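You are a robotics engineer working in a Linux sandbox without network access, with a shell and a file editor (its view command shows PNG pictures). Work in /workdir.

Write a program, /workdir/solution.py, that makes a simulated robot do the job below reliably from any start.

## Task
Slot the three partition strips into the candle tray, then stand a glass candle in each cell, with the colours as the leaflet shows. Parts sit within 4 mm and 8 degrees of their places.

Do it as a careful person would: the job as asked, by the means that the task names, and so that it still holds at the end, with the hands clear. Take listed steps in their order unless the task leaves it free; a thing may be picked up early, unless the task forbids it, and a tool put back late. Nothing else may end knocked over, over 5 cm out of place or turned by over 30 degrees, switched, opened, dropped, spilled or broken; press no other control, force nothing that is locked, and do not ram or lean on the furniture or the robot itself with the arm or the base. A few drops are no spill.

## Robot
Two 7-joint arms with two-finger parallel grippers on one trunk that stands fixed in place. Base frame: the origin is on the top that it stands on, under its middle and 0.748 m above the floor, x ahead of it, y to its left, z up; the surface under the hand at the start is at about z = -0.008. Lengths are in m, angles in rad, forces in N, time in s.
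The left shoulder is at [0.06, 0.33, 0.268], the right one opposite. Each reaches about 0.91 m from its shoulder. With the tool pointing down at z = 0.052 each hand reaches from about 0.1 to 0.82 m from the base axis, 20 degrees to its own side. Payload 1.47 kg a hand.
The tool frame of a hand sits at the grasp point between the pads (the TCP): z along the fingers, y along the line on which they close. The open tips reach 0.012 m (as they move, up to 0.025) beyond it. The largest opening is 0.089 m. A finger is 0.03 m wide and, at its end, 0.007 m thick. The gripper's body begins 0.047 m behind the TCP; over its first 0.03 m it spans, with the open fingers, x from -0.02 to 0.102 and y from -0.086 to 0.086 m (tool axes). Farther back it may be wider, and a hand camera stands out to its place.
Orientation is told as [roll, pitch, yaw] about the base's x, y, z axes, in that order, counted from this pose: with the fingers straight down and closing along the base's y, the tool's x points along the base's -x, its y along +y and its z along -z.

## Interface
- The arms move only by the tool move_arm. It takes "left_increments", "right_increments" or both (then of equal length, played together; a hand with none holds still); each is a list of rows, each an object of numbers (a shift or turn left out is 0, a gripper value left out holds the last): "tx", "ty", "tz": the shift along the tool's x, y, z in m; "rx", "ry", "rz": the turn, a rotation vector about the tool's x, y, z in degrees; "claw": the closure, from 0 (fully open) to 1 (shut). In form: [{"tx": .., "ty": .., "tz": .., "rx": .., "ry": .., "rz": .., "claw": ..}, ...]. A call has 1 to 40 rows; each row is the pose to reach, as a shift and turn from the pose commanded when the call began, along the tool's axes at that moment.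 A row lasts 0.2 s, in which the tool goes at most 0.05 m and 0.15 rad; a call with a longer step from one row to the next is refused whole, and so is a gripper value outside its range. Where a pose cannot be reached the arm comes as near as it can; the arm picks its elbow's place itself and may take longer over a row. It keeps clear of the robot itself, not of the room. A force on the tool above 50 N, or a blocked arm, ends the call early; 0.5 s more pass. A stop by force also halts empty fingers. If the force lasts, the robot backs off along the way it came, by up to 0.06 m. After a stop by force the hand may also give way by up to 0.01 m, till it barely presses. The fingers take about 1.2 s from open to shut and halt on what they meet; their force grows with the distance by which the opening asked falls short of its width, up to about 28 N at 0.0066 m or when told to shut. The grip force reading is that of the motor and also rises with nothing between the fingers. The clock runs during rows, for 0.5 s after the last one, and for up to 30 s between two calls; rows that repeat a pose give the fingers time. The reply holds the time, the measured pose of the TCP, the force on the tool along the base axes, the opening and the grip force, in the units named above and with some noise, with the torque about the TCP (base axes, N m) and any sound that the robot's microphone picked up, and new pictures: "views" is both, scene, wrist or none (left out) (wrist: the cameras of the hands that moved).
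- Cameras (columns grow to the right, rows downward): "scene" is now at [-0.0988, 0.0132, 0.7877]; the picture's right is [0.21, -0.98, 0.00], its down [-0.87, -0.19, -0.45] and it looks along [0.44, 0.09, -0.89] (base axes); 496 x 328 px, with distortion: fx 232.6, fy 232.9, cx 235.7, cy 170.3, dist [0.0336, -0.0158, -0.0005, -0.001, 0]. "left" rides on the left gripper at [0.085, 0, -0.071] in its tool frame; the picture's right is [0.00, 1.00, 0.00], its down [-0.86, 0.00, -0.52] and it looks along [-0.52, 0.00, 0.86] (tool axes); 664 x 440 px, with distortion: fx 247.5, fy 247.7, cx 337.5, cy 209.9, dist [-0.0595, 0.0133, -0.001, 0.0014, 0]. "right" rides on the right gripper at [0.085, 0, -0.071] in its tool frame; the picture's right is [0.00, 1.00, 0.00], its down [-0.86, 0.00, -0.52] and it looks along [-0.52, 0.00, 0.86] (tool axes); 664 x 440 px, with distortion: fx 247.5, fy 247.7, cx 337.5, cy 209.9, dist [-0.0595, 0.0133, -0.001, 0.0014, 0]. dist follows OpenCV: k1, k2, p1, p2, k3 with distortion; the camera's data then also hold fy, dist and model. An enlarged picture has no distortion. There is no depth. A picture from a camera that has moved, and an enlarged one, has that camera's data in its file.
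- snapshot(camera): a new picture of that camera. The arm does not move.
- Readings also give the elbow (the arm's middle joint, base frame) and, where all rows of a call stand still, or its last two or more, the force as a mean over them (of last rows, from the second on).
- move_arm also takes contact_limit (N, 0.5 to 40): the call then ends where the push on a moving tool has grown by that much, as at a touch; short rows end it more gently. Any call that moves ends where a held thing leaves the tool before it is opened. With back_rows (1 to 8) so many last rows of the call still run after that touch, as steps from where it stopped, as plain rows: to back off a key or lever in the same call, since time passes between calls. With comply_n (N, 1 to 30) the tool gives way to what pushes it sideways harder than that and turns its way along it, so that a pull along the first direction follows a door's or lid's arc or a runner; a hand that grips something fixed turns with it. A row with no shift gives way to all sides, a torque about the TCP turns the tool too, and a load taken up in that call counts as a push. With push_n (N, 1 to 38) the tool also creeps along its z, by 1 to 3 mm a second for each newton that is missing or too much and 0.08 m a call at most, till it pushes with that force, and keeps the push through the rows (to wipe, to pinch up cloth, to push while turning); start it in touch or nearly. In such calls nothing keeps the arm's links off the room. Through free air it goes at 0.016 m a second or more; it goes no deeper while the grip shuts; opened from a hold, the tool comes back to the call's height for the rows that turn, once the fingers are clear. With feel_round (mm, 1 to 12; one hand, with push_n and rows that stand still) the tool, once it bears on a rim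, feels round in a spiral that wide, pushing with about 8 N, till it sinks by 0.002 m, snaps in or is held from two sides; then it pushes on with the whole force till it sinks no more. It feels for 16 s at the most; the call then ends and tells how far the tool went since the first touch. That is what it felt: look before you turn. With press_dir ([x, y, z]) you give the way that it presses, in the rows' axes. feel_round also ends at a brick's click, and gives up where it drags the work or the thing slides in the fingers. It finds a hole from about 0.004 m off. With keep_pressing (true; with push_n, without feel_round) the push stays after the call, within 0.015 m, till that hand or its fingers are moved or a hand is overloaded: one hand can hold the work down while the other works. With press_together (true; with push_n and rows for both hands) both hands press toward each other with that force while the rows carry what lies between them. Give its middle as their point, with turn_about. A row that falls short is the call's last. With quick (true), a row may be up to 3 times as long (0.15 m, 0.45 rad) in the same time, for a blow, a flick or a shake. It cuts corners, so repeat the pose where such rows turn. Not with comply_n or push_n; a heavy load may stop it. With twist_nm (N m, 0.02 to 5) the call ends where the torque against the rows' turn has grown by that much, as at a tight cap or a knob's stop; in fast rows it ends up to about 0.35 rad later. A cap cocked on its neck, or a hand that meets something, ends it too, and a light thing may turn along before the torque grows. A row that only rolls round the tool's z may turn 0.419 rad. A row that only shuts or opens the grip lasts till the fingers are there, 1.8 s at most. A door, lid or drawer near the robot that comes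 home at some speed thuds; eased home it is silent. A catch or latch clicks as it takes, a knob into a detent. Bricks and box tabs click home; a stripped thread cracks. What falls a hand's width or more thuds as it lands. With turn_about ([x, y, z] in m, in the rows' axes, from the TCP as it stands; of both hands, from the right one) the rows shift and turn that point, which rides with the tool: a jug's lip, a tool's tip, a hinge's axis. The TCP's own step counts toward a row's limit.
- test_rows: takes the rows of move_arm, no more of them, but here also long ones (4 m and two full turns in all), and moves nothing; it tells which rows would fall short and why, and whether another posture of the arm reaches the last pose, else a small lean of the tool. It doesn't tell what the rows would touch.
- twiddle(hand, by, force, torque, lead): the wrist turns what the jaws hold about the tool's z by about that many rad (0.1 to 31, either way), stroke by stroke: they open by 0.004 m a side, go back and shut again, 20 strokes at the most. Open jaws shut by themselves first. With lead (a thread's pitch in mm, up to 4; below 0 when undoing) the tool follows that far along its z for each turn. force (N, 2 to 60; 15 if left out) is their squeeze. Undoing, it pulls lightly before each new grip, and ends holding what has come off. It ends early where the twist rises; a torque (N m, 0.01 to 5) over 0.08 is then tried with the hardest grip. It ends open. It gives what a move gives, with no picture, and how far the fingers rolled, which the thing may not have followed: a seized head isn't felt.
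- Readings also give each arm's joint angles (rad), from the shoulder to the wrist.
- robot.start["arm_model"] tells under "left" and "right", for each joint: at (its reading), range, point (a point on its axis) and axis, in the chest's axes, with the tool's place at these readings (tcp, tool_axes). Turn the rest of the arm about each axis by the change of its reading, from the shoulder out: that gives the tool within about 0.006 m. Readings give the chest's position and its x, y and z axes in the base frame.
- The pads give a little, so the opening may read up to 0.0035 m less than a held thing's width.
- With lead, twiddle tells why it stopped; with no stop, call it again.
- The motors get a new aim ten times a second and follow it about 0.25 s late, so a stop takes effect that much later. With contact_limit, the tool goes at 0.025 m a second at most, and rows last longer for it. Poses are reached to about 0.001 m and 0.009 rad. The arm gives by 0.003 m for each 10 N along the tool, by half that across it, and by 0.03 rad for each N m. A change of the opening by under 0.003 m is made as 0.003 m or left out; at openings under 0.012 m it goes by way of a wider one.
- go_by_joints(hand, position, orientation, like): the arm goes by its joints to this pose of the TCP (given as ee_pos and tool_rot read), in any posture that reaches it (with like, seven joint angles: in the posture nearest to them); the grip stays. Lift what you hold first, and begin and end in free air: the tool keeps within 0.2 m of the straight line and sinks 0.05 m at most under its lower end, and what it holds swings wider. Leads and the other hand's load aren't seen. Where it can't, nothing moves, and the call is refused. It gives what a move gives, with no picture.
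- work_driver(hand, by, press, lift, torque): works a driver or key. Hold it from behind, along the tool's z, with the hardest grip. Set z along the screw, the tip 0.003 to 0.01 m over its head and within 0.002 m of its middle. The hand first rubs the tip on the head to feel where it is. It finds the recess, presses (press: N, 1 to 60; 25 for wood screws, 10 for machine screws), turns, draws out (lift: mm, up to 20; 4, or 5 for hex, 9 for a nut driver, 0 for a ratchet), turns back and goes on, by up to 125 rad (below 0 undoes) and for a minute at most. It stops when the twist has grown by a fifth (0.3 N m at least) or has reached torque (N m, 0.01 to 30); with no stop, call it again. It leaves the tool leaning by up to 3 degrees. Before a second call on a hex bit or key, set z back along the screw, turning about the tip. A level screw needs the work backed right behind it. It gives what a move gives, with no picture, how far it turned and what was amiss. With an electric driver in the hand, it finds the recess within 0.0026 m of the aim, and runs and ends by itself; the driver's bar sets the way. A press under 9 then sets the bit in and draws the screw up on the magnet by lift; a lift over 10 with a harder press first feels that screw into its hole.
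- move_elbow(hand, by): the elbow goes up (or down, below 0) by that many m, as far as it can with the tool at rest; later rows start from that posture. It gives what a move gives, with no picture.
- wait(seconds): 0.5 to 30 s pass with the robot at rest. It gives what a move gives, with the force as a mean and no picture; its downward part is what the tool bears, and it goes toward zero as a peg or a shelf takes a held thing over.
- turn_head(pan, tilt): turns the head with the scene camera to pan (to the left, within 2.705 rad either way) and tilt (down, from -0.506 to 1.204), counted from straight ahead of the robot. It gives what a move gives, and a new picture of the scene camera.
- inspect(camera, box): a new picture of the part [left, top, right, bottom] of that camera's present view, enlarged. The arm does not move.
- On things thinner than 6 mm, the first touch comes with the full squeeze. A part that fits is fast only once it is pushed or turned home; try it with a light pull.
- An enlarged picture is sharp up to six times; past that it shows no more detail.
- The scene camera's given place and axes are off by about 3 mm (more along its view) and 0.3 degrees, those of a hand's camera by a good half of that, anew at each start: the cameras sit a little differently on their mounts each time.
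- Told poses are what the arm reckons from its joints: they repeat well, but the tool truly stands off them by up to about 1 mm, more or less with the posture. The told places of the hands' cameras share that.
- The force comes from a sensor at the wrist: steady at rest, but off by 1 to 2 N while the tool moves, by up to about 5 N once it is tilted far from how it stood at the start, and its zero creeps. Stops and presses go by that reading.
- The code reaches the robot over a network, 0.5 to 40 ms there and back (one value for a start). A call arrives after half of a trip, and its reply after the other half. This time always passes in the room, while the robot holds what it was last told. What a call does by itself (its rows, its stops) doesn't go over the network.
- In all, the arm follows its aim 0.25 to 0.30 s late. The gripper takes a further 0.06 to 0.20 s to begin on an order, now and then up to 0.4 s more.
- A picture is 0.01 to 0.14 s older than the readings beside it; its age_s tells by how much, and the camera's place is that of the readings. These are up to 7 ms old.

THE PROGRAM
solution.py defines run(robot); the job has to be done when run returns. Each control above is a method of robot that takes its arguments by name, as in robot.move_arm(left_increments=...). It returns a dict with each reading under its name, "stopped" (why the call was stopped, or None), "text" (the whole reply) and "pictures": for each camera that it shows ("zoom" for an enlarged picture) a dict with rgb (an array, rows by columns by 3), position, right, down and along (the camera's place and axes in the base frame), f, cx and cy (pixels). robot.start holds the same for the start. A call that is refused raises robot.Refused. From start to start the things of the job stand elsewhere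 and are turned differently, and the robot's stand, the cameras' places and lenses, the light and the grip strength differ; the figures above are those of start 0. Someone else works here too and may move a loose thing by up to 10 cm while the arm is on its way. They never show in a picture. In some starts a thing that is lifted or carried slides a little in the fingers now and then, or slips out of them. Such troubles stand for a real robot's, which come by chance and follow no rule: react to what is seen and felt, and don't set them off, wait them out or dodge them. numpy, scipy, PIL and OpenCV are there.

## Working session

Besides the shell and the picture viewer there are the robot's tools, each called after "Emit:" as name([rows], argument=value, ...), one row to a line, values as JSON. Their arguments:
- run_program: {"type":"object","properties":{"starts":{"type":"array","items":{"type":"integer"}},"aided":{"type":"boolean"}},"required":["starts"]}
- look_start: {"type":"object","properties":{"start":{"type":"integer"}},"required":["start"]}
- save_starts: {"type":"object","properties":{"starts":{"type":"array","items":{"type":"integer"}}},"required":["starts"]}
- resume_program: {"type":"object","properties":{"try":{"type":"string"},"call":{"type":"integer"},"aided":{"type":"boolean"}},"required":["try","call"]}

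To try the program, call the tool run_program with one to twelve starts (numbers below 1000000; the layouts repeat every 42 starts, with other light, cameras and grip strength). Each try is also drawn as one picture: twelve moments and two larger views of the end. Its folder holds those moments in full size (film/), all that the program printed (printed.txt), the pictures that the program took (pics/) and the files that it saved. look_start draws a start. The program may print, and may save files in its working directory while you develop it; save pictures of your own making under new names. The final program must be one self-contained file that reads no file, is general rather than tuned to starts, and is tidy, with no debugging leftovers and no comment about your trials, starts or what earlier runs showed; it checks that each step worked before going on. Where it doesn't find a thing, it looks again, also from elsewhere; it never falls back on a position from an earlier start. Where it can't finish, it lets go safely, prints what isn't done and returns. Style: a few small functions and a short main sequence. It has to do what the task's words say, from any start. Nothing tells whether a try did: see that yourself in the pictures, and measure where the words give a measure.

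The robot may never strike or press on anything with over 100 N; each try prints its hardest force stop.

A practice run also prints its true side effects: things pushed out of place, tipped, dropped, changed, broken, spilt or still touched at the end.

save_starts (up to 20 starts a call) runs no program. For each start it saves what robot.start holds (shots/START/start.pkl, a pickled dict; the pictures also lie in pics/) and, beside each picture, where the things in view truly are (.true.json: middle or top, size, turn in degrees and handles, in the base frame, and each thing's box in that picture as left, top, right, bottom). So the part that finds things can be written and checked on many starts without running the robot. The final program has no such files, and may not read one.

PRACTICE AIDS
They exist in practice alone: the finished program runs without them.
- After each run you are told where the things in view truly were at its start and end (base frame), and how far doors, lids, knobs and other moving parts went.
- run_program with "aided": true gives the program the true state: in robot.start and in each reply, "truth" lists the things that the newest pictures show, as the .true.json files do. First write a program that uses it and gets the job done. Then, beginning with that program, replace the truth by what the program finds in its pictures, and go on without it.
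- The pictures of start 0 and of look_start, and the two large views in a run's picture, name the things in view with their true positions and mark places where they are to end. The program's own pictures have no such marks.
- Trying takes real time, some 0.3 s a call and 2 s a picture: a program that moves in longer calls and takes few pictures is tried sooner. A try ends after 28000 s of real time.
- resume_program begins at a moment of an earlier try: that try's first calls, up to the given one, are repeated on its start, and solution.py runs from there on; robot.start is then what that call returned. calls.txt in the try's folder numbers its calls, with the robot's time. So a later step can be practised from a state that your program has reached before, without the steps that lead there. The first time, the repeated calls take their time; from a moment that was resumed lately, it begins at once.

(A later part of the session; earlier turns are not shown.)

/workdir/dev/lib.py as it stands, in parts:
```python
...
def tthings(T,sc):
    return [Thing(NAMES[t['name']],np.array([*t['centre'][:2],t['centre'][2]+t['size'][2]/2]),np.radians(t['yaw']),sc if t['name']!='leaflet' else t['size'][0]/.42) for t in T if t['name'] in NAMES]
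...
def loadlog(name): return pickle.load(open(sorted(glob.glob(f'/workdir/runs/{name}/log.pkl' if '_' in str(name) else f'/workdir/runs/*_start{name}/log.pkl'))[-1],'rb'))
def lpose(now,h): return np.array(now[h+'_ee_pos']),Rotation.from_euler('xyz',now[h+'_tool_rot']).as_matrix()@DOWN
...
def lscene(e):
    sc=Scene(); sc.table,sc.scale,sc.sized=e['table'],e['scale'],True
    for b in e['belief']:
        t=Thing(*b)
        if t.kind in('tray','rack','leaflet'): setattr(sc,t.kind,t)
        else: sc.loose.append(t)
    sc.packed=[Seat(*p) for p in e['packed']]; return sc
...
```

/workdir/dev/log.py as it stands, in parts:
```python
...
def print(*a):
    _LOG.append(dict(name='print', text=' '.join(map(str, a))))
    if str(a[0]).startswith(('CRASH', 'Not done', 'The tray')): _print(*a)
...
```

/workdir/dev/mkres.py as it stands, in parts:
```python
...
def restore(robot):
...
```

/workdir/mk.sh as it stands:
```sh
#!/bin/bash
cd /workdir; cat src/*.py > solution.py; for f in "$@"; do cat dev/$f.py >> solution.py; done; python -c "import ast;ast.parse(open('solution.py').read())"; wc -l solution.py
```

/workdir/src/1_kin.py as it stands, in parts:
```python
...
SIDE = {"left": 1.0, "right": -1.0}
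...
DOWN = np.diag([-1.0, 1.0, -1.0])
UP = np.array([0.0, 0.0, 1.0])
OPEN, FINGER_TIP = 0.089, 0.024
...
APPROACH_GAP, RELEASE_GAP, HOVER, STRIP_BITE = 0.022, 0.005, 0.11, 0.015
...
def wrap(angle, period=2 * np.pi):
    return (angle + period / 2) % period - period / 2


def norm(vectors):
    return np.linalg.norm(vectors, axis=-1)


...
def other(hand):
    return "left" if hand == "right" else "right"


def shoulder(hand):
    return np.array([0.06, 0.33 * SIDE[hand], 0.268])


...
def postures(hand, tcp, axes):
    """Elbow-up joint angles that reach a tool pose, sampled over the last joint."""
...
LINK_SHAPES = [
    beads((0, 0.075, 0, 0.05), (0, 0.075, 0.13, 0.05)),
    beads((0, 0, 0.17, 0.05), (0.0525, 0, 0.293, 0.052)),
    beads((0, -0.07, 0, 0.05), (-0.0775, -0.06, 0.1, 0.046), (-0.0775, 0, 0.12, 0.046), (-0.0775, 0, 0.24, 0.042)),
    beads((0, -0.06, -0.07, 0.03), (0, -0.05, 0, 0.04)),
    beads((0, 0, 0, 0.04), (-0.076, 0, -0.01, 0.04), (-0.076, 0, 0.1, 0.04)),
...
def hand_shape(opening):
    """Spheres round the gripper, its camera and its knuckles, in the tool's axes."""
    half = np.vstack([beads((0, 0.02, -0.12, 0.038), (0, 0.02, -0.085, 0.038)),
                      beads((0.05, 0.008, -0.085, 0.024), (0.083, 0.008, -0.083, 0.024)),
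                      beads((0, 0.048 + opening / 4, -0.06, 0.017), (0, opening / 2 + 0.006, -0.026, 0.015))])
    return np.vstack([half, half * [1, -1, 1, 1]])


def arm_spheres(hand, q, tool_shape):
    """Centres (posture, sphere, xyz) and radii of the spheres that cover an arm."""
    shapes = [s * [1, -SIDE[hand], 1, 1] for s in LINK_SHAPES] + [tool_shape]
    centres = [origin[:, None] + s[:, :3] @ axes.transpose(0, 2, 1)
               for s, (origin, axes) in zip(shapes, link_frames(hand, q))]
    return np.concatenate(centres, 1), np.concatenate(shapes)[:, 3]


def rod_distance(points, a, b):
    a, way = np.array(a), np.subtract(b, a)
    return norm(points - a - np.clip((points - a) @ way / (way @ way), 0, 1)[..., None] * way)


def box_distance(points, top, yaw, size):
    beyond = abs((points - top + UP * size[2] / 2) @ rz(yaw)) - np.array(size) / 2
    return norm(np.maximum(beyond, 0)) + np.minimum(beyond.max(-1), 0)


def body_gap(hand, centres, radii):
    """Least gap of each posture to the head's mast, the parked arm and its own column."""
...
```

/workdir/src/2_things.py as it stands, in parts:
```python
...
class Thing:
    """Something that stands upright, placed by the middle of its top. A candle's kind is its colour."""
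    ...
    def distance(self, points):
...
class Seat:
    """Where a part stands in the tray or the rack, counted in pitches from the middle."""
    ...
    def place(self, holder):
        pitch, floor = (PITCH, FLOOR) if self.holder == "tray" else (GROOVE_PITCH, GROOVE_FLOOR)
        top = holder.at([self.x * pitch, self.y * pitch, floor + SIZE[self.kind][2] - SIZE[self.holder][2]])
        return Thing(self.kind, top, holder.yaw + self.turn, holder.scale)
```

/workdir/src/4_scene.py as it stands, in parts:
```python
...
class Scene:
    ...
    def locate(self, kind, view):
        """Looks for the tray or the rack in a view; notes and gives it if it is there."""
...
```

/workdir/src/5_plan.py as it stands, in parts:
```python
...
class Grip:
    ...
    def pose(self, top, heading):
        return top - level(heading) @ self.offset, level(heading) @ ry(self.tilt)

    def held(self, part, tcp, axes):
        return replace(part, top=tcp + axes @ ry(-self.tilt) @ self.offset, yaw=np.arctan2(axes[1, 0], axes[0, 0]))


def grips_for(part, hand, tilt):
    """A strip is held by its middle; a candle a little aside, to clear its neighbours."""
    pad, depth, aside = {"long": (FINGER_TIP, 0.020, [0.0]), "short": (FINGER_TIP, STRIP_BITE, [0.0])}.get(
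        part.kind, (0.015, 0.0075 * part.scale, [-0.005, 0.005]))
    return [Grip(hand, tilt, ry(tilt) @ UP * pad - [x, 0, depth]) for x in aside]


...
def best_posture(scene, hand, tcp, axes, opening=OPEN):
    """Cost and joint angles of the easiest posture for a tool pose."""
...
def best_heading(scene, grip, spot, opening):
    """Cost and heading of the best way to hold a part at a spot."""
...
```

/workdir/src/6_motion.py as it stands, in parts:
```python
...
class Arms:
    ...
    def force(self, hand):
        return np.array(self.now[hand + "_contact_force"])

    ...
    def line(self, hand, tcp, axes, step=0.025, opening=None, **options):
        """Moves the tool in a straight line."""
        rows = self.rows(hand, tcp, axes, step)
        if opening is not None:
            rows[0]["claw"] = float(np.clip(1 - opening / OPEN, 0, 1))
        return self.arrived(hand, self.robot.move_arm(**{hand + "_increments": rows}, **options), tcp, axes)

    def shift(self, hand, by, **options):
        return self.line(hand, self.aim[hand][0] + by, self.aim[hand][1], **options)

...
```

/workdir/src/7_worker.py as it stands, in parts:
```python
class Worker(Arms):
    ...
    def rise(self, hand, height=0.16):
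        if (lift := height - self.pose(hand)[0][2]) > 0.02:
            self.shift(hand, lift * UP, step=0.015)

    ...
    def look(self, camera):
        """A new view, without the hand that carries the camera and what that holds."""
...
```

View /workdir/view/a.png

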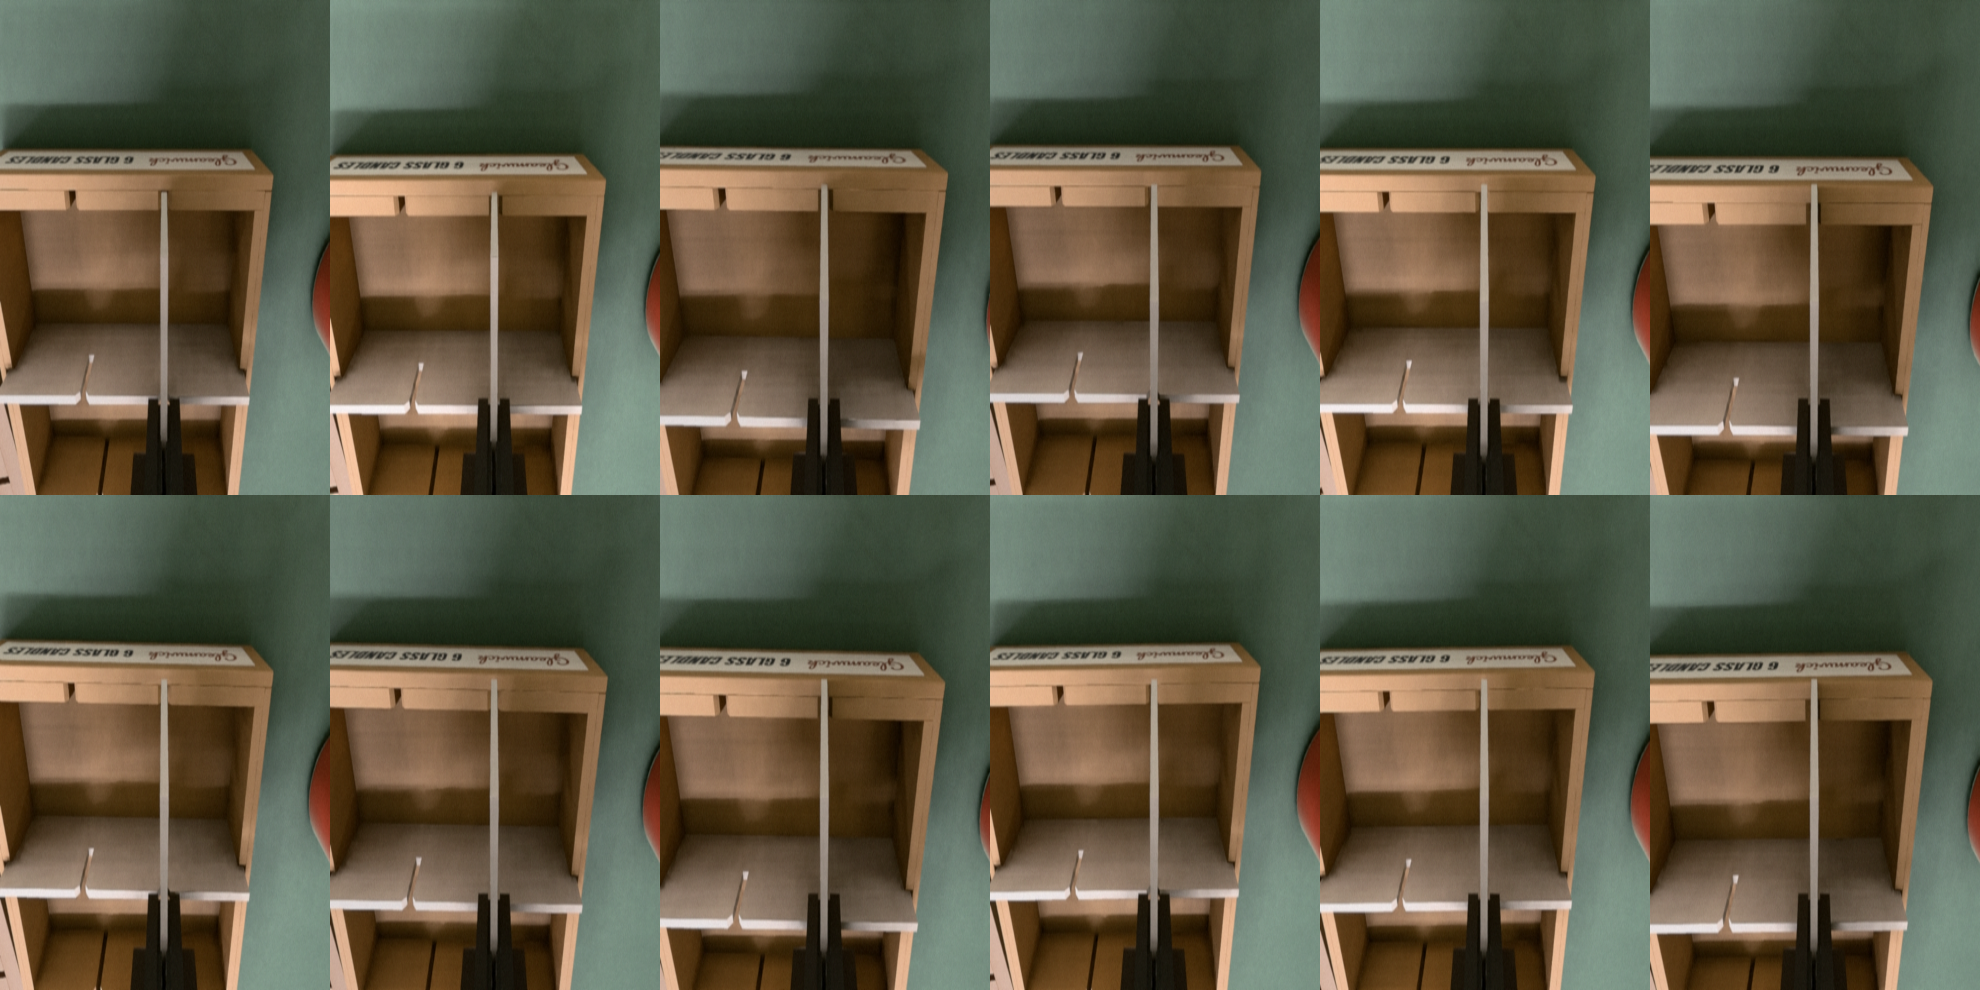

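```bash
cd /workdir && cat > dev/x1.py <<'E'
def run(robot):
    np.set_printoptions(precision=1,suppress=True)
    w=restore(robot); h=w.grip.hand; seat=Seat('short','tray',-.5,0,np.pi/2); sc=w.scene; out=[]
    hd=w.grip.held(w.part,*w.pose(h)).yaw; ims=[]
    for off in [(x,.5) for x in (-.5,-1,0,-1.5,.5,-2,1,-2.5,-3.5,2.5)]+[(-1,y) for y in (0,1.2,-.7,2,-1.5,2.7,-2.5)]:
        w.rise(h,.16); old=sc.tray; sc.locate('tray',w.look(h)); sp=seat.place(sc.tray)
        tcp,ax=w.grip.pose(sp.top+STRIP_BITE*UP,hd+wrap(sp.yaw-hd,np.pi)); aim=tcp+ax@[*off[:2],0]*.001; moved=((sc.tray.top-old.top)@ax)[:2]*1000
        w.line(h,aim+.030*UP,ax)
        ok=w.line(h,aim+.005*UP,ax,step=.0007,contact_limit=2.5)
        s=f"{moved} {off} {(w.pose(h)[0]-tcp)@ax*1000} F {w.force(h)@ax} M {(np.array(w.now[h+'_moment'])@ax*1000).round()}"
        if not ok:
            w.shift(h,-.0008*UP,views='wrist'); T=[t['tilt'] for t in w.now['truth'] if t['name'][0]=='s' and norm(t['centre']-tcp)<.09]
            s+=f" | {(w.pose(h)[0]-tcp)@ax*1000} F {w.force(h)@ax} M {(np.array(w.now[h+'_moment'])@ax*1000).round()} {T}"
        out.append(s)
    open('out.txt','w').write('\n'.join(out))
E
./mk.sh res x1
```

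```text
1132 solution.py
```

Emit:
resume_program(try="012_start3", call=58, aided=true)

```text
start 3: the program ran to its end; ended at 242 s after 81 calls; force stops 0; side effects: cross strip is still touched; picture: runs/015_start3/film.png
truly, at the start (base frame, m): candle tray middle [0.265, 0.018, 0.016], turned -94.0 degrees; long partition strip middle [0.285, 0.217, 0.025], turned -88.0 degrees; short partition strip middle [0.21, 0.214, 0.025], turned -88.0 degrees; short partition strip middle [0.247, 0.216, 0.025], turned -88.0 degrees; glass candle middle [0.005, -0.101, 0.03], turned -3.0 degrees; glass candle middle [0.401, -0.105, 0.03], turned 113.0 degrees; glass candle middle [0.146, -0.226, 0.03], turned 81.0 degrees; glass candle middle [0.381, -0.19, 0.03], turned 41.0 degrees; glass candle middle [0.114, 0.091, 0.03], turned -108.0 degrees; glass candle middle [0.27, -0.144, 0.03], turned -165.0 degrees; leaflet middle [0.584, -0.045, 0.14], turned -79.0 degrees
truly, at the end (base frame, m): candle tray middle [0.264, 0.014, 0.015], turned -95.0 degrees; long partition strip middle [0.263, 0.014, 0.023], turned -95.0 degrees; short partition strip middle [0.261, -0.009, 0.054], turned 176.0 degrees; short partition strip middle [0.247, 0.216, 0.025], turned -88.0 degrees; glass candle middle [0.005, -0.101, 0.03], turned -3.0 degrees; glass candle middle [0.401, -0.105, 0.03], turned 113.0 degrees; glass candle middle [0.146, -0.226, 0.03], turned 81.0 degrees; glass candle middle [0.381, -0.19, 0.03], turned 41.0 degrees; glass candle middle [0.114, 0.091, 0.03], turned -108.0 degrees; glass candle middle [0.27, -0.144, 0.03], turned -165.0 degrees; leaflet middle [0.584, -0.045, 0.14], turned -79.0 degrees
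```

```bash
cd /workdir && d=$(ls -dt runs/*/ | head -1); cat ${d}out.txt | cut -c1-230
```

```text
[0.1 0.2] (-0.5, 0.5) [-0.2  0.7 -5.3] F [-0.1  0.  -0.1] M [ 11.  19. -10.]
[-0.   0.5] (-1, 0.5) [-0.8  0.1 -5.2] F [ 0.1 -0.2  0. ] M [-30.   2. -10.]
[-0.1  0.1] (0, 0.5) [ 0.2  0.4 -5. ] F [0. 0. 0.] M [11.  9.  0.]
[0.3 0. ] (-1.5, 0.5) [-1.   0.7 -4.7] F [0.  0.  0.1] M [11. 19.  0.]
[-0.1  0.7] (0.5, 0.5) [  0.7   0.3 -16.6] F [-0.3  0.2 -0.7] M [13. 39. 10.] | [  0.9   0.  -16.3] F [ 0.2  0.1 -1.8] M [17. 99. 10.] [0]
[-0.4  0.2] (-2, 0.5) [ -1.9   0.6 -16.7] F [ 0.1  0.3 -0.8] M [  9. -11. -10.] | [ -1.9   0.5 -16.4] F [ 0.   0.3 -1.7] M [  4. -81. -20.] [0]
[ 0.2 -0.3] (1, 0.5) [  1.3   0.3 -16.5] F [-0.5  0.2 -1.1] M [24. 58. 10.] | [  1.5   0.2 -16.3] F [-0.2  0.2 -2.2] M [-12. 111.  20.] [0]
[0.1 0.2] (-2.5, 0.5) [ -2.4   0.9 -16.9] F [ 0.3  0.2 -0.9] M [-31. -18. -10.] | [ -2.5   0.8 -16.5] F [ 0.1  0.2 -2.2] M [ -20. -139.  -10.] [0]
[-0.1  0.4] (-3.5, 0.5) [ -3.8   0.5 -25.6] F [ 0.   0.  -0.1] M [11.  9.  0.] | [ -3.8   0.6 -24.6] F [0. 0. 0.] M [10. -1.  0.] [0]
[ 0.1 -0.2] (2.5, 0.5) [  2.2   0.5 -26. ] F [-0.1  0.2  0. ] M [31.  8. 10.] | [  2.3   0.3 -26. ] F [ 0.3  0.7 -1.4] M [-13. -39.  10.] [0]
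[ 0.  -0.1] (-1, 0) [ -0.5  -0.4 -15.1] F [ 0.   0.  -0.4] M [ 1. 10.  0.] | [ -0.5  -0.5 -15. ] F [-0.4  0.6 -2.6] M [-22. -28. -10.] [0]
[ 0.  -0.1] (-1, 1.2) [ -1.1   1.2 -15. ] F [ 0.4  0.1 -0.1] M [ 26. -62.  10.] | [ -1.4   1.4 -14. ] F [ 0.4  0.1 -0.1] M [ 16. -51.  10.] [0]
[-0.   0.9] (-1, -0.7) [ -1.4  -0.5 -15.9] F [ 0.2  0.3 -0.5] M [ 29. -12. -10.] | [ -1.4  -0.4 -15.9] F [ 0.2  0.2 -0.3] M [  8. -21. -10.] [0]
[-0.   0.1] (-1, 2) [ -0.6   1.5 -15.6] F [ 0.1  0.1 -0.2] M [30. -2. 10.] | [ -0.5   2.  -14.4] F [ 0.1  0.1 -0.1] M [ 29. -12.   0.] [0]
[-0.1  1.3] (-1, -1.5) [ -1.2  -0.9 -15.6] F [ 0.   0.3 -0.2] M [22. 18. 10.] | [ -1.1  -1.  -15.6] F [-0.4  0.9 -2.7] M [12. 19. 10.] [0]
[-0.6  0.1] (-1, 2.7) [ -0.8   2.8 -17. ] F [-0.1  0.  -0.1] M [ 51.  16. -10.] | [ -0.6   2.5 -16.5] F [ 0.3 -0.4 -1.2] M [62. 25.  0.] [0]
[0.1 0.5] (-1, -2.5) [ -1.4  -2.4 -16.9] F [ 0.1  0.5 -1.4] M [ 35. -63. -10.] | [ -1.4  -2.5 -16.7] F [-0.3  0.5 -2.5] M [ 13. -81. -20.] [0]
```

```bash
cd /workdir && cat > dev/t7.py <<'E'
exec(open('dev/lib.py').read())
np.set_printoptions(precision=3)
L=loadlog('012_start7')
LT=[t for e in L if 'reply' in e for t in e['reply'].get('truth',[]) if t['name']=='leaflet']; print(LT[0],LT[-1]['centre']); LF=tthings(LT[:1],1)[0]
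for e in L:
    if 51<=e.get('n',0)<=68 and 'right_ee_pos' in e.get('reply',{}):
        S=lscene(e); q=np.array(e['reply']['right_joint angles']); c,r=arm_spheres('right',q[None],hand_shape(.003))
        g=S.leaflet.distance(c[0])-r; g2=LF.distance(c[0])-r
        print(e['n'],e['name'][:4],q,np.round(e['args'].get('like',[]),2),'%.3f %.3f'%(g.min(),g2.min()),g2.argmin(),c[0,g2.argmin()],'body %.3f'%body_gap('right',c,r)[0],bool(e['reply']['stopped']))
print(S.leaflet,LF)
for hand in SIDE:
  for tilt in (0,.25,-.25,.5,-.5):
    g=grips_for(Thing('long',UP),hand,tilt)[0]; P=Thing(*e['part']); P=Thing('long',np.array([.108,-.545,.045]),np.radians(85),.94)
    print(hand,tilt,np.round(best_heading(S,g,P,.02),2),np.round(best_heading(S,g,Seat('long','tray',0,0).place(S.tray),.01),2))
E
python dev/t7.py
```

```text
{'name': 'leaflet', 'centre': [-0.16, -0.289, 0.139], 'size': [0.451, 0.207, 0.285], 'yaw': 88.0, 'tilt': 0, 'foot_top_z': [-0.004, 0.281]} [-0.161, -0.323, 0.139]
51 move [-1.058 -0.33  -0.384  2.552  0.     1.382 -2.883] [] 0.195 0.193 42 [ 0.056 -0.58   0.21 ] body 0.070 False
52 go_b [-0.232 -0.634 -0.197  2.763 -0.19   1.421 -0.241] [-0.23 -0.63 -0.2   2.76 -0.19  1.42 -0.24] 0.168 0.167 4 [-0.038 -0.307  0.405] body 0.070 False
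53 go_b [ 0.065 -1.443 -0.276  3.105 -0.316  1.435  0.977] [ 0.6  -0.94 -0.01  2.97 -0.38  1.46  2.4 ] 0.005 0.005 6 [-0.185 -0.355  0.334] body 0.052 True
54 go_b [-0.49  -0.4   -0.007  2.52   0.     1.023 -0.661] [-0.5  -0.4   0.    2.52  0.    1.02 -0.66] 0.212 0.211 4 [ 0.002 -0.299  0.425] body 0.070 False
55 go_b [-0.716 -1.002 -0.072  3.009  0.347  1.445 -2.285] [-0.74 -1.   -0.04  3.01  0.36  1.45 -2.3 ] 0.134 0.134 4 [-0.048 -0.236  0.36 ] body 0.043 False
58 move [-0.67  -0.838 -0.086  3.131  0.382  1.166 -2.367] [] 0.153 0.153 4 [-0.039 -0.252  0.382] body 0.040 False
60 move [-0.04  -1.176 -1.061  3.115 -0.52   1.218 -1.691] [] 0.017 0.016 8 [-0.227 -0.399  0.348] body 0.043 True
61 move [-0.042 -1.194 -1.044  3.11  -0.506  1.237 -1.684] [] 0.013 0.013 8 [-0.228 -0.399  0.344] body 0.043 False
62 move [-0.033 -1.197 -1.047  3.119 -0.506  1.22  -1.689] [] 0.012 0.012 8 [-0.228 -0.401  0.343] body 0.044 False
63 move [ 0.014 -0.97  -1.237  3.157 -0.641  0.974 -1.763] [] 0.054 0.053 9 [-0.174 -0.429  0.384] body 0.044 False
64 move [ 0.026 -0.949 -1.253  3.159 -0.649  0.949 -1.766] [] 0.057 0.057 9 [-0.171 -0.431  0.387] body 0.044 True
65 move [ 0.026 -0.948 -1.253  3.159 -0.649  0.949 -1.766] [] 0.058 0.057 9 [-0.171 -0.431  0.388] body 0.044 False
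66 move [-0.023 -1.292 -0.852  3.046 -0.344  1.389 -1.628] [] 0.000 -0.000 8 [-0.229 -0.409  0.331] body 0.041 True
67 move [ 0.002 -1.33  -0.777  2.995 -0.276  1.463 -1.592] [] -0.005 -0.005 8 [-0.227 -0.417  0.327] body 0.040 False
68 go_b [-0.998 -0.396 -0.035  2.515 -0.012  1.025 -0.635] [-1.03 -0.4   0.    2.52  0.    1.02 -0.65] 0.231 0.230 4 [ 0.024 -0.275  0.425] body 0.070 False
Thing(kind='leaflet', top=array([-0.16 , -0.287,  0.281]), yaw=1.5291465347470063, scale=1.0700306316472192) Thing(kind='leaflet', top=array([-0.16 , -0.289,  0.281]), yaw=np.float64(1.53588974175501), scale=1.0738095238095238)Traceback (most recent call last):
  File "/workdir/dev/t7.py", line 13, in <module>
    g=grips_for(Thing('long',UP),hand,tilt)[0]; P=Thing(*e['part']); P=Thing('long',np.array([.108,-.545,.045]),np.radians(85),.94)
                                                         ~^^^^^^^^
KeyError: 'part'
```

```bash
cd /workdir && cat > dev/t7.py <<'E'
exec(open('dev/lib.py').read())
L=loadlog('012_start7')
e=[e for e in L if e.get('n')==52][0]; S=lscene(e); P=Thing(*e['part']); T=Seat('long','tray',0,0).place(S.tray)
for tilt in (0,.25,-.25,.5,-.5,.7,-.7,.9):
    g=grips_for(P,'right',tilt)[0]
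    print(tilt,np.round(best_heading(S,g,P,.02),2),end=' ')
    for hd in (T.yaw,T.yaw+np.pi):
        c,q=best_posture(S,'right',*g.pose(T.top,hd),.01); print('| %.2f'%c,q,end=' ')
    print()
# deviations between planned and real postures
for s in (0,1,3,7,8,16):
    L=loadlog(f'012_start{s}'); out=[]
    for e in L:
        if e['name']=='move_arm' and 'jaws' in e['stack']:
            h='left' if 'left' in str(e['args']) else 'right'; q=np.array(e['reply'][h+'_joint angles']); S=lscene(e); c,p=best_posture(S,h,*lpose(e['reply'],h),.03)
            out.append('%.1f:%.1f'%(q[3],abs(p-q).max()) if p is not None else '%.2f:-'%q[3])
    print(s,*out)
E
python dev/t7.py; grep -n "" runs/012_start7/calls.txt | sed -n 52,56p | cut -c1-200
```

```text
0 [0.4  4.63] | inf None | inf None 
0.25 [0.34 1.49] | inf None | 3.90 [ 2.11 -1.31 -1.51  3.    1.8  -1.54  0.5 ] 
-0.25 [0.05 4.63] | inf None | 4.13 [-2.28 -1.34  1.51  3.02 -1.77 -1.58  2.7 ] 
0.5 [0.9  1.49] | 3.50 [-1.42 -0.81  0.93  3.1   1.06  1.31 -2.9 ] | 0.57 [ 0.73 -0.54 -0.3   3.12 -0.68  0.98  2.7 ] 
-0.5 [0.13 4.63] | 2.21 [ 0.82 -0.55 -0.41  3.11 -0.74  1.02 -0.4 ] | 2.85 [-1.3  -0.72  0.79  3.11  0.98  1.21  0.3 ] 
0.7 [0.55 1.49] | 0.38 [-0.89 -0.29  0.05  3.03  0.63  1.   -2.8 ] | 0.33 [ 0.59 -0.25  0.06  3.   -0.56  1.    2.8 ] 
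-0.7 [0.   4.63] | 8.40 [ 0.79 -0.25 -0.15  2.99 -0.61  1.03 -0.3 ] | 0.26 [-1.07 -0.29  0.24  3.03  0.68  1.04  0.3 ] 
0.9 [2.16 1.49] | 1.46 [ 0.26 -0.06 -1.26  2.9   0.56  1.07 -2.9 ] | 1.56 [ 2.2   0.07 -1.41  2.86 -0.52  1.09  2.9 ] 
0 1.0:0.0 2.2:0.0 1.2:0.0 2.1:0.2 1.3:0.0 2.2:0.2 2.3:0.1 2.3:0.3 2.6:0.4 2.2:0.1 2.8:0.0 2.3:0.3 2.1:0.0 2.1:0.0 1.7:0.0 2.3:0.3 2.7:0.1 2.1:0.2
1 3.0:0.0 3.1:0.0 1.2:0.0 1.1:0.0 1.1:0.0 2.3:0.2 1.1:0.0 1.0:0.0 1.1:0.0 2.3:0.3 2.7:0.0 2.2:0.0 1.9:0.0 2.1:0.0 2.7:0.0 2.1:0.0 2.4:0.3 1.9:0.0 2.1:0.0 2.8:0.0 2.9:0.1 1.9:0.0
3 1.7:0.1 2.5:0.5 1.8:0.0 1.8:0.0 1.8:0.0 2.6:1.0 1.8:0.0 1.8:0.0 1.8:0.0 1.8:0.0 1.8:0.0 2.4:0.5 2.5:0.1 2.5:0.0 2.0:0.0 2.5:0.1 2.7:0.0 2.3:0.6 2.4:0.1 2.4:0.1 1.8:0.1 2.4:0.9 3.1:0.0 2.2:0.3
7 2.7:1.0 3.2:2.2 2.8:0.1 3.1:0.0 2.8:0.2 3.1:0.0 2.1:0.1 1.1:0.0 2.7:0.1 3.0:0.2 2.4:0.2 1.5:0.0 1.8:0.1 1.0:0.0 2.1:0.3 1.0:0.1 2.8:0.1 1.4:0.0
8 2.6:0.0 1.8:0.0 2.7:0.1 1.7:0.0 2.6:0.0 1.8:0.1 2.2:0.0 1.6:0.0 2.3:2.7 3.0:0.0 2.7:0.0 3.1:0.3 2.7:0.0 3.1:0.0 3.1:0.0 2.7:0.0 1.0:0.1 1.7:0.0
16 1.5:0.0 2.1:0.1 1.6:0.0 2.1:0.3 1.6:0.0 2.1:0.1 2.1:0.2 2.2:0.2 2.3:0.0 2.2:0.4 2.9:0.0 2.1:0.2 3.0:0.0 2.0:0.1 3.1:0.0 2.0:0.0 2.5:0.1 2.1:0.0
52:52 80.9 s go_by_joints
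53:53 83.2 s go_by_joints
54:54 85.8 s go_by_joints
55:55 88.4 s go_by_joints
56:56 88.4 s test_rows
```

```bash
cd /workdir && python - <<'E'
exec(open('dev/lib.py').read())
np.set_printoptions(precision=3)
L=loadlog('012_start7')
for e in L:
    if e.get('n') in(52,53,54,55): print(e['n'],np.array(e['args']['position']),np.array(e['args']['orientation']),e['reply']['right_ee_pos'],e['reply']['right_tool_rot'],e['reply']['clock'],[l for l in e['reply']['text'].split('\n') if not l.startswith(('left','right_','clock','chest','head'))])
e=[e for e in L if e.get('n')==53][0]; print(postures('right',np.array(e['args']['position']),Rotation.from_euler('xyz',e['args']['orientation']).as_matrix()@DOWN))
for s in (0,1,3,7,8,16):
    L=loadlog(f'012_start{s}')
    for e in L:
        if e['name']=='go_by_joints' and 'reply' in e:
            q=np.array(e['reply'][e['args']['hand']+'_joint angles']); l=np.array(e['args']['like'])
            if abs(q-l).max()>.15: print(s,e['n'],q,l)
E
```

```text
52 [ 0.208 -0.425  0.16 ] [-0.058 -0.412  3.097] [0.2083, -0.4259, 0.1603] [-0.057, -0.412, 3.096] 80.9 []
53 [ 0.216 -0.331  0.156] [-0.     0.5    1.444] [0.2129, -0.3695, 0.1551] [-0.014, 0.058, 2.221] 83.2 ['the right upper arm leant on something, up to 42 N', 'hardest press of base, trunk or arm so far: 39 N', 'stops so far: 1', 'stopped (right hand): the arm was blocked (upper arm on something outside); the commanded pose is now the measured one']
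54 [ 0.361 -0.493  0.199] [ 0.     0.    -2.976] [0.3616, -0.4931, 0.1992] [-0.002, 0.0, -2.977] 85.8 ['hardest press of base, trunk or arm so far: 39 N', 'stops so far: 1']
55 [ 0.213 -0.353  0.156] [ 0.     0.5   -1.698] [0.2123, -0.3536, 0.1552] [0.0, 0.503, -1.702] 88.4 ['hardest press of base, trunk or arm so far: 39 N', 'stops so far: 1']
[[-0.365 -1.452  0.976  2.964  0.467  1.51   1.5  ]
 [-0.287 -1.354  0.906  2.974  0.381  1.459  1.6  ]
 [-0.206 -1.267  0.825  2.982  0.29   1.42   1.7  ]
 [-0.118 -1.189  0.734  2.988  0.195  1.392  1.8  ]
 [-0.024 -1.12   0.634  2.992  0.098  1.376  1.9  ]
 [ 0.079 -1.061  0.523  2.993  0.     1.37   2.   ]
 [ 0.192 -1.012  0.403  2.992 -0.098  1.376  2.1  ]
 [ 0.316 -0.974  0.273  2.988 -0.195  1.392  2.2  ]
 [ 0.451 -0.949  0.135  2.982 -0.289  1.42   2.3  ]
 [ 0.596 -0.938 -0.01   2.974 -0.38   1.459  2.4  ]
 [ 0.748 -0.944 -0.158  2.965 -0.467  1.51   2.5  ]
 [ 0.905 -0.969 -0.304  2.953 -0.548  1.574  2.6  ]
 [ 1.061 -1.014 -0.441  2.94  -0.622  1.649  2.7  ]
 [ 1.211 -1.079 -0.566  2.925 -0.688  1.736  2.8  ]
 [ 1.353 -1.163 -0.673  2.909 -0.745  1.834  2.9  ]]
0 6 [ 1.677  0.    -2.276  1.799 -0.002  1.34   0.003] [ 2.    0.   -2.6   1.8   0.    1.34  0.  ]
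0 8 [ 1.698  0.003 -2.302  1.803  0.005  1.337 -0.002] [ 2.    0.   -2.6   1.8   0.    1.34  0.  ]
0 19 [ 0.55   0.007 -0.152  1.752 -0.007  1.379 -0.061] [ 1.213  0.011 -0.818  1.752  0.     1.379 -0.07 ]
0 20 [ 1.41   0.017 -1.518  1.773  0.01   1.363 -0.042] [ 1.606  0.006 -1.709  1.776  0.     1.359 -0.035]
0 21 [ 1.241  0.005 -1.847  1.801  0.009  1.34  -0.01 ] [ 2.    0.   -2.6   1.8   0.    1.34  0.  ]
0 89 [ 0.314  0.03   0.051  2.157 -0.002  0.955  0.108] [ 0.592  0.03  -0.226  2.158  0.008  0.954  0.1  ]
0 97 [ 0.546  0.021  0.325  2.155 -0.007  0.963 -0.391] [ 0.918  0.021 -0.051  2.155  0.001  0.965 -0.4  ]
0 106 [ 0.77   0.03  -0.387  2.059 -0.026  1.047 -0.243] [ 1.025  0.035 -0.645  2.059 -0.014  1.048 -0.255]
0 108 [ 1.625 -0.003 -2.222  1.796 -0.003  1.344  0.002] [ 2.    0.   -2.6   1.8   0.    1.34  0.  ]
0 118 [ 0.867  0.073 -0.106  2.093  0.007  0.979  0.188] [ 0.668  0.071  0.094  2.095 -0.008  0.975  0.2  ]
0 129 [ 1.581  0.002 -2.18   1.803  0.     1.335  0.005] [ 2.    0.   -2.6   1.8   0.    1.34  0.  ]
0 167 [ 1.642  0.    -2.243  1.798  0.002  1.344  0.003] [ 2.    0.   -2.6   1.8   0.    1.34  0.  ]
0 177 [ 1.129  0.028 -0.492  2.149  0.01   0.969  1.112] [ 1.342  0.031 -0.708  2.153  0.024  0.966  1.1  ]
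0 186 [ 1.405 -0.002 -1.375  1.995 -0.021  1.121  0.576] [ 1.543  0.028 -1.526  1.993  0.014  1.123  0.55 ]
0 187 [ 1.164  0.    -1.766  1.799  0.005  1.34  -0.005] [ 2.    0.   -2.6   1.8   0.    1.34  0.  ]
0 208 [ 1.738  0.002 -2.34   1.801  0.002  1.34  -0.002] [ 2.    0.   -2.6   1.8   0.    1.34  0.  ]
1 7 [ 1.66  -0.003 -2.258  1.798 -0.002  1.34   0.002] [ 2.    0.   -2.6   1.8   0.    1.34  0.  ]
1 10 [ 1.672  0.003 -2.274  1.803  0.005  1.339 -0.003] [ 2.    0.   -2.6   1.8   0.    1.34  0.  ]
1 23 [ 1.735  0.    -2.332  1.799 -0.002  1.34   0.   ] [ 2.    0.   -2.6   1.8   0.    1.34  0.  ]
1 31 [ 1.737 -0.002 -2.337  1.798 -0.003  1.344  0.003] [ 2.    0.   -2.6   1.8   0.    1.34  0.  ]
1 55 [ 1.754  0.005 -2.354  1.806  0.005  1.335 -0.007] [ 2.    0.   -2.6   1.8   0.    1.34  0.  ]
1 88 [ 1.442  0.014 -1.124  2.018 -0.017  0.956 -0.021] [ 1.683  0.044 -1.376  2.014  0.025  0.958 -0.049]
1 89 [ 1.157 -0.007 -1.749  1.798 -0.009  1.342  0.01 ] [ 2.    0.   -2.6   1.8   0.    1.34  0.  ]
1 109 [ 1.778  0.    -2.379  1.801  0.     1.34   0.   ] [ 2.    0.   -2.6   1.8   0.    1.34  0.  ]
1 116 [ 1.749 -0.003 -2.347  1.796 -0.002  1.342  0.003] [ 2.    0.   -2.6   1.8   0.    1.34  0.  ]
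1 209 [ 1.765  0.002 -2.363  1.799  0.002  1.34   0.   ] [ 2.    0.   -2.6   1.8   0.    1.34  0.  ]
1 270 [ 1.817  0.002 -2.419  1.803  0.003  1.339 -0.003] [ 2.    0.   -2.6   1.8   0.    1.34  0.  ]
1 291 [ 1.761  0.002 -2.363  1.803  0.002  1.339 -0.002] [ 2.    0.   -2.6   1.8   0.    1.34  0.  ]
3 6 [ 1.588  0.    -2.189  1.798  0.     1.34  -0.002] [ 2.    0.   -2.6   1.8   0.    1.34  0.  ]
3 8 [ 1.553  0.002 -2.154  1.801 -0.002  1.339  0.003] [ 2.    0.   -2.6   1.8   0.    1.34  0.  ]
3 21 [ 1.728  0.002 -2.328  1.801  0.002  1.337 -0.003] [ 2.    0.   -2.6   1.8   0.    1.34  0.  ]
3 243 [ 1.768 -0.005 -2.365  1.796 -0.005  1.344  0.005] [ 2.    0.   -2.6   1.8   0.    1.34  0.  ]
3 265 [ 1.761  0.002 -2.361  1.801  0.002  1.34  -0.003] [ 2.    0.   -2.6   1.8   0.    1.34  0.  ]
3 303 [ 1.55   0.002 -2.154  1.801  0.007  1.339 -0.009] [ 2.    0.   -2.6   1.8   0.    1.34  0.  ]
3 325 [ 1.778  0.002 -2.381  1.799  0.002  1.34  -0.005] [ 2.    0.   -2.6   1.8   0.    1.34  0.  ]
3 348 [ 1.658  0.003 -2.258  1.803  0.003  1.339 -0.002] [ 2.    0.   -2.6   1.8   0.    1.34  0.  ]
7 7 [ 1.677  0.002 -2.279  1.801  0.003  1.339 -0.003] [ 2.    0.   -2.6   1.8   0.    1.34  0.  ]
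7 10 [ 1.585  0.002 -2.183  1.801 -0.002  1.34  -0.002] [ 2.    0.   -2.6   1.8   0.    1.34  0.  ]
7 23 [ 1.759  0.003 -2.365  1.806  0.009  1.34  -0.003] [ 2.    0.   -2.6   1.8   0.    1.34  0.  ]
7 31 [ 1.728  0.002 -2.328  1.801  0.     1.339  0.   ] [ 2.    0.   -2.6   1.8   0.    1.34  0.  ]
7 38 [ 1.651  0.002 -2.255  1.798  0.007  1.342 -0.003] [ 2.    0.   -2.6   1.8   0.    1.34  0.  ]
7 53 [ 0.065 -1.443 -0.276  3.105 -0.316  1.435  0.977] [ 0.596 -0.938 -0.01   2.974 -0.38   1.459  2.4  ]
7 116 [ 1.737  0.003 -2.34   1.803  0.007  1.339 -0.007] [ 2.    0.   -2.6   1.8   0.    1.34  0.  ]
7 137 [ 1.806  0.    -2.402  1.798 -0.003  1.34   0.005] [ 2.    0.   -2.6   1.8   0.    1.34  0.  ]
7 159 [ 1.745 -0.003 -2.342  1.798 -0.003  1.342  0.   ] [ 2.    0.   -2.6   1.8   0.    1.34  0.  ]
7 261 [ 1.74   0.005 -2.344  1.806  0.005  1.333 -0.003] [ 2.    0.   -2.6   1.8   0.    1.34  0.  ]
8 6 [ 1.709  0.002 -2.311  1.801  0.003  1.34  -0.007] [ 2.    0.   -2.6   1.8   0.    1.34  0.  ]
8 9 [ 1.552  0.002 -2.152  1.801  0.     1.34   0.003] [ 2.    0.   -2.6   1.8   0.    1.34  0.  ]
8 22 [ 1.724  0.    -2.321  1.799  0.002  1.339  0.003] [ 2.    0.   -2.6   1.8   0.    1.34  0.  ]
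8 30 [ 1.747 -0.002 -2.346  1.798 -0.002  1.34   0.003] [ 2.    0.   -2.6   1.8   0.    1.34  0.  ]
8 37 [ 1.674 -0.002 -2.271  1.801 -0.003  1.34   0.002] [ 2.    0.   -2.6   1.8   0.    1.34  0.  ]
8 44 [ 1.716 -0.003 -2.311  1.799 -0.003  1.339  0.   ] [ 2.    0.   -2.6   1.8   0.    1.34  0.  ]
8 124 [ 1.703 -0.002 -2.302  1.798 -0.002  1.342  0.003] [ 2.    0.   -2.6   1.8   0.    1.34  0.  ]
8 125 [ 1.682 -0.003 -2.255  1.979 -0.003  1.157 -0.138] [ 0.925  0.003 -1.502  1.98   0.002  1.156 -0.15 ]
8 126 [ 2.409 -0.007 -2.964  2.164 -0.002  0.969 -0.295] [ 0.142  0.01  -0.699  2.162  0.007  0.972 -0.3  ]
8 201 [ 1.738  0.    -2.339  1.799  0.002  1.34  -0.003] [ 2.    0.   -2.6   1.8   0.    1.34  0.  ]
8 224 [ 1.751  0.003 -2.351  1.803  0.005  1.339 -0.007] [ 2.    0.   -2.6   1.8   0.    1.34  0.  ]
16 6 [ 1.77   0.002 -2.374  1.801  0.007  1.339 -0.005] [ 2.    0.   -2.6   1.8   0.    1.34  0.  ]
16 8 [ 1.758  0.    -2.36   1.798  0.002  1.34  -0.002] [ 2.    0.   -2.6   1.8   0.    1.34  0.  ]
16 21 [ 1.691  0.003 -2.295  1.805  0.005  1.333 -0.002] [ 2.    0.   -2.6   1.8   0.    1.34  0.  ]
16 29 [ 1.726 -0.002 -2.323  1.799 -0.003  1.339  0.003] [ 2.    0.   -2.6   1.8   0.    1.34  0.  ]
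16 37 [ 1.766 -0.002 -2.365  1.798 -0.002  1.342  0.005] [ 2.    0.   -2.6   1.8   0.    1.34  0.  ]
16 135 [ 0.766 -0.009  0.017  2.201  0.002  0.949  0.   ] [ 1.083 -0.012 -0.3    2.203 -0.004  0.949  0.   ]
16 143 [ 1.033  0.065  0.407  2.108 -0.033  0.972 -0.988] [ 1.226  0.062  0.211  2.106 -0.016  0.975 -1.   ]
16 213 [ 0.778 -0.003  0.15   2.196  0.159  0.955  1.442] [ 1.101 -0.001 -0.173  2.193  0.159  0.958  1.447]
16 225 [ 1.747  0.003 -2.351  1.803  0.007  1.34  -0.007] [ 2.    0.   -2.6   1.8   0.    1.34  0.  ]
```

```bash
cd /workdir && cat > dev/t8.py <<'E'
exec(open('dev/lib.py').read())
np.set_printoptions(precision=3)
for s in sys.argv[1:]:
    L=loadlog(s); now=L[0]['reply']; seen=set()
    for e in L:
        if 'left_ee_pos' in e.get('reply',{}): now=e['reply']
        if e['name']=='go_by_joints':
            h=e['args']['hand']; q=np.array(e['args']['like']); op=now[h+'_gripper_width']; c,r=arm_spheres(h,q[None],hand_shape(op)); g=body_gap(h,c,r)[0]
            key=(tuple(q.round(1)),'refused' in e)
            if (g<.025 or 'refused' in e) and key not in seen:
                seen.add(key); c=c[0]; far=shoulder(other(h)); own=shoulder(h)
                G=np.array([rod_distance(c, (0, 0, 0), (0, 0, 0.035)) - 0.05, box_distance(c, np.array([-0.02, 0, 0.1]), 0.0, (0.17, 0.055, 0.06)), rod_distance(c, (0, 0, 0.09), (-0.165, 0, 0.79)) - 0.024, rod_distance(c, far * [1, 1, 0], far + 0.32 * UP) - 0.055,rod_distance(c, own * [1, 1, 0], own) - 0.05+(np.arange(len(c))<4)])-r
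                i,j=np.unravel_index(G.argmin(),G.shape); print(s,e['n'],h[0],'REF' if 'refused' in e else 'ok ','%.3f'%g,['foot','box','rod','far','own'][i],j,c[j],'op %.3f'%op,np.array(e['args']['position']))
print([len(x) for x in LINK_SHAPES],len(hand_shape(OPEN))//2)
E
python dev/t8.py 012_start{0,1,3,7,8,16}
```

```text
012_start1 57 r ok  0.025 far 41 [0.144 0.378 0.223] op 0.089 [0.215 0.39  0.165]
012_start1 211 l REF 0.023 far 23 [ 0.1   -0.219  0.437] op 0.013 [ 0.1   -0.219  0.18 ]
012_start1 216 l REF 0.023 far 26 [ 0.098 -0.218  0.327] op 0.013 [ 0.098 -0.218  0.18 ]
012_start1 221 l REF 0.018 far 28 [ 0.115 -0.234  0.265] op 0.013 [ 0.101 -0.219  0.18 ]
012_start1 222 l REF 0.031 far 23 [ 0.115 -0.217  0.439] op 0.013 [ 0.118 -0.216  0.183]
012_start1 223 l REF 0.036 far 23 [ 0.122 -0.215  0.441] op 0.013 [ 0.126 -0.215  0.185]
012_start1 224 l REF 0.020 far 37 [ 0.077 -0.218  0.3  ] op 0.013 [ 0.097 -0.218  0.18 ]
012_start1 225 l REF 0.030 far 37 [ 0.096 -0.212  0.297] op 0.013 [ 0.116 -0.214  0.178]
012_start1 226 l REF 0.036 far 23 [ 0.123 -0.216  0.438] op 0.013 [ 0.125 -0.213  0.181]
012_start1 228 l REF 0.015 far 37 [ 0.077 -0.223  0.3  ] op 0.013 [ 0.096 -0.218  0.18 ]
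012_start1 234 l REF 0.013 far 27 [ 0.111 -0.238  0.3  ] op 0.013 [ 0.101 -0.221  0.18 ]
012_start1 240 l REF 0.010 far 37 [ 0.077 -0.229  0.3  ] op 0.013 [ 0.095 -0.219  0.18 ]
012_start1 246 l REF 0.008 far 27 [ 0.107 -0.241  0.3  ] op 0.013 [ 0.102 -0.222  0.18 ]
012_start7 197 l REF 0.035 far 28 [ 0.094 -0.206  0.261] op 0.050 [ 0.069 -0.222  0.179]
012_start7 203 l REF 0.031 far 37 [ 0.045 -0.206  0.261] op 0.050 [ 0.07  -0.222  0.179]
012_start7 209 l REF 0.029 far 28 [ 0.097 -0.213  0.261] op 0.050 [ 0.069 -0.221  0.179]
012_start7 222 l REF 0.070 own 4 [0.039 0.424 0.408] op 0.044 [0.126 0.036 0.343]
012_start16 196 r ok  0.021 far 41 [0.1   0.246 0.242] op 0.046 [0.134 0.197 0.182]
012_start16 214 r ok  0.025 far 41 [0.081 0.236 0.24 ] op 0.046 [0.024 0.214 0.182]
[4, 4, 9, 4, 6] 9
```

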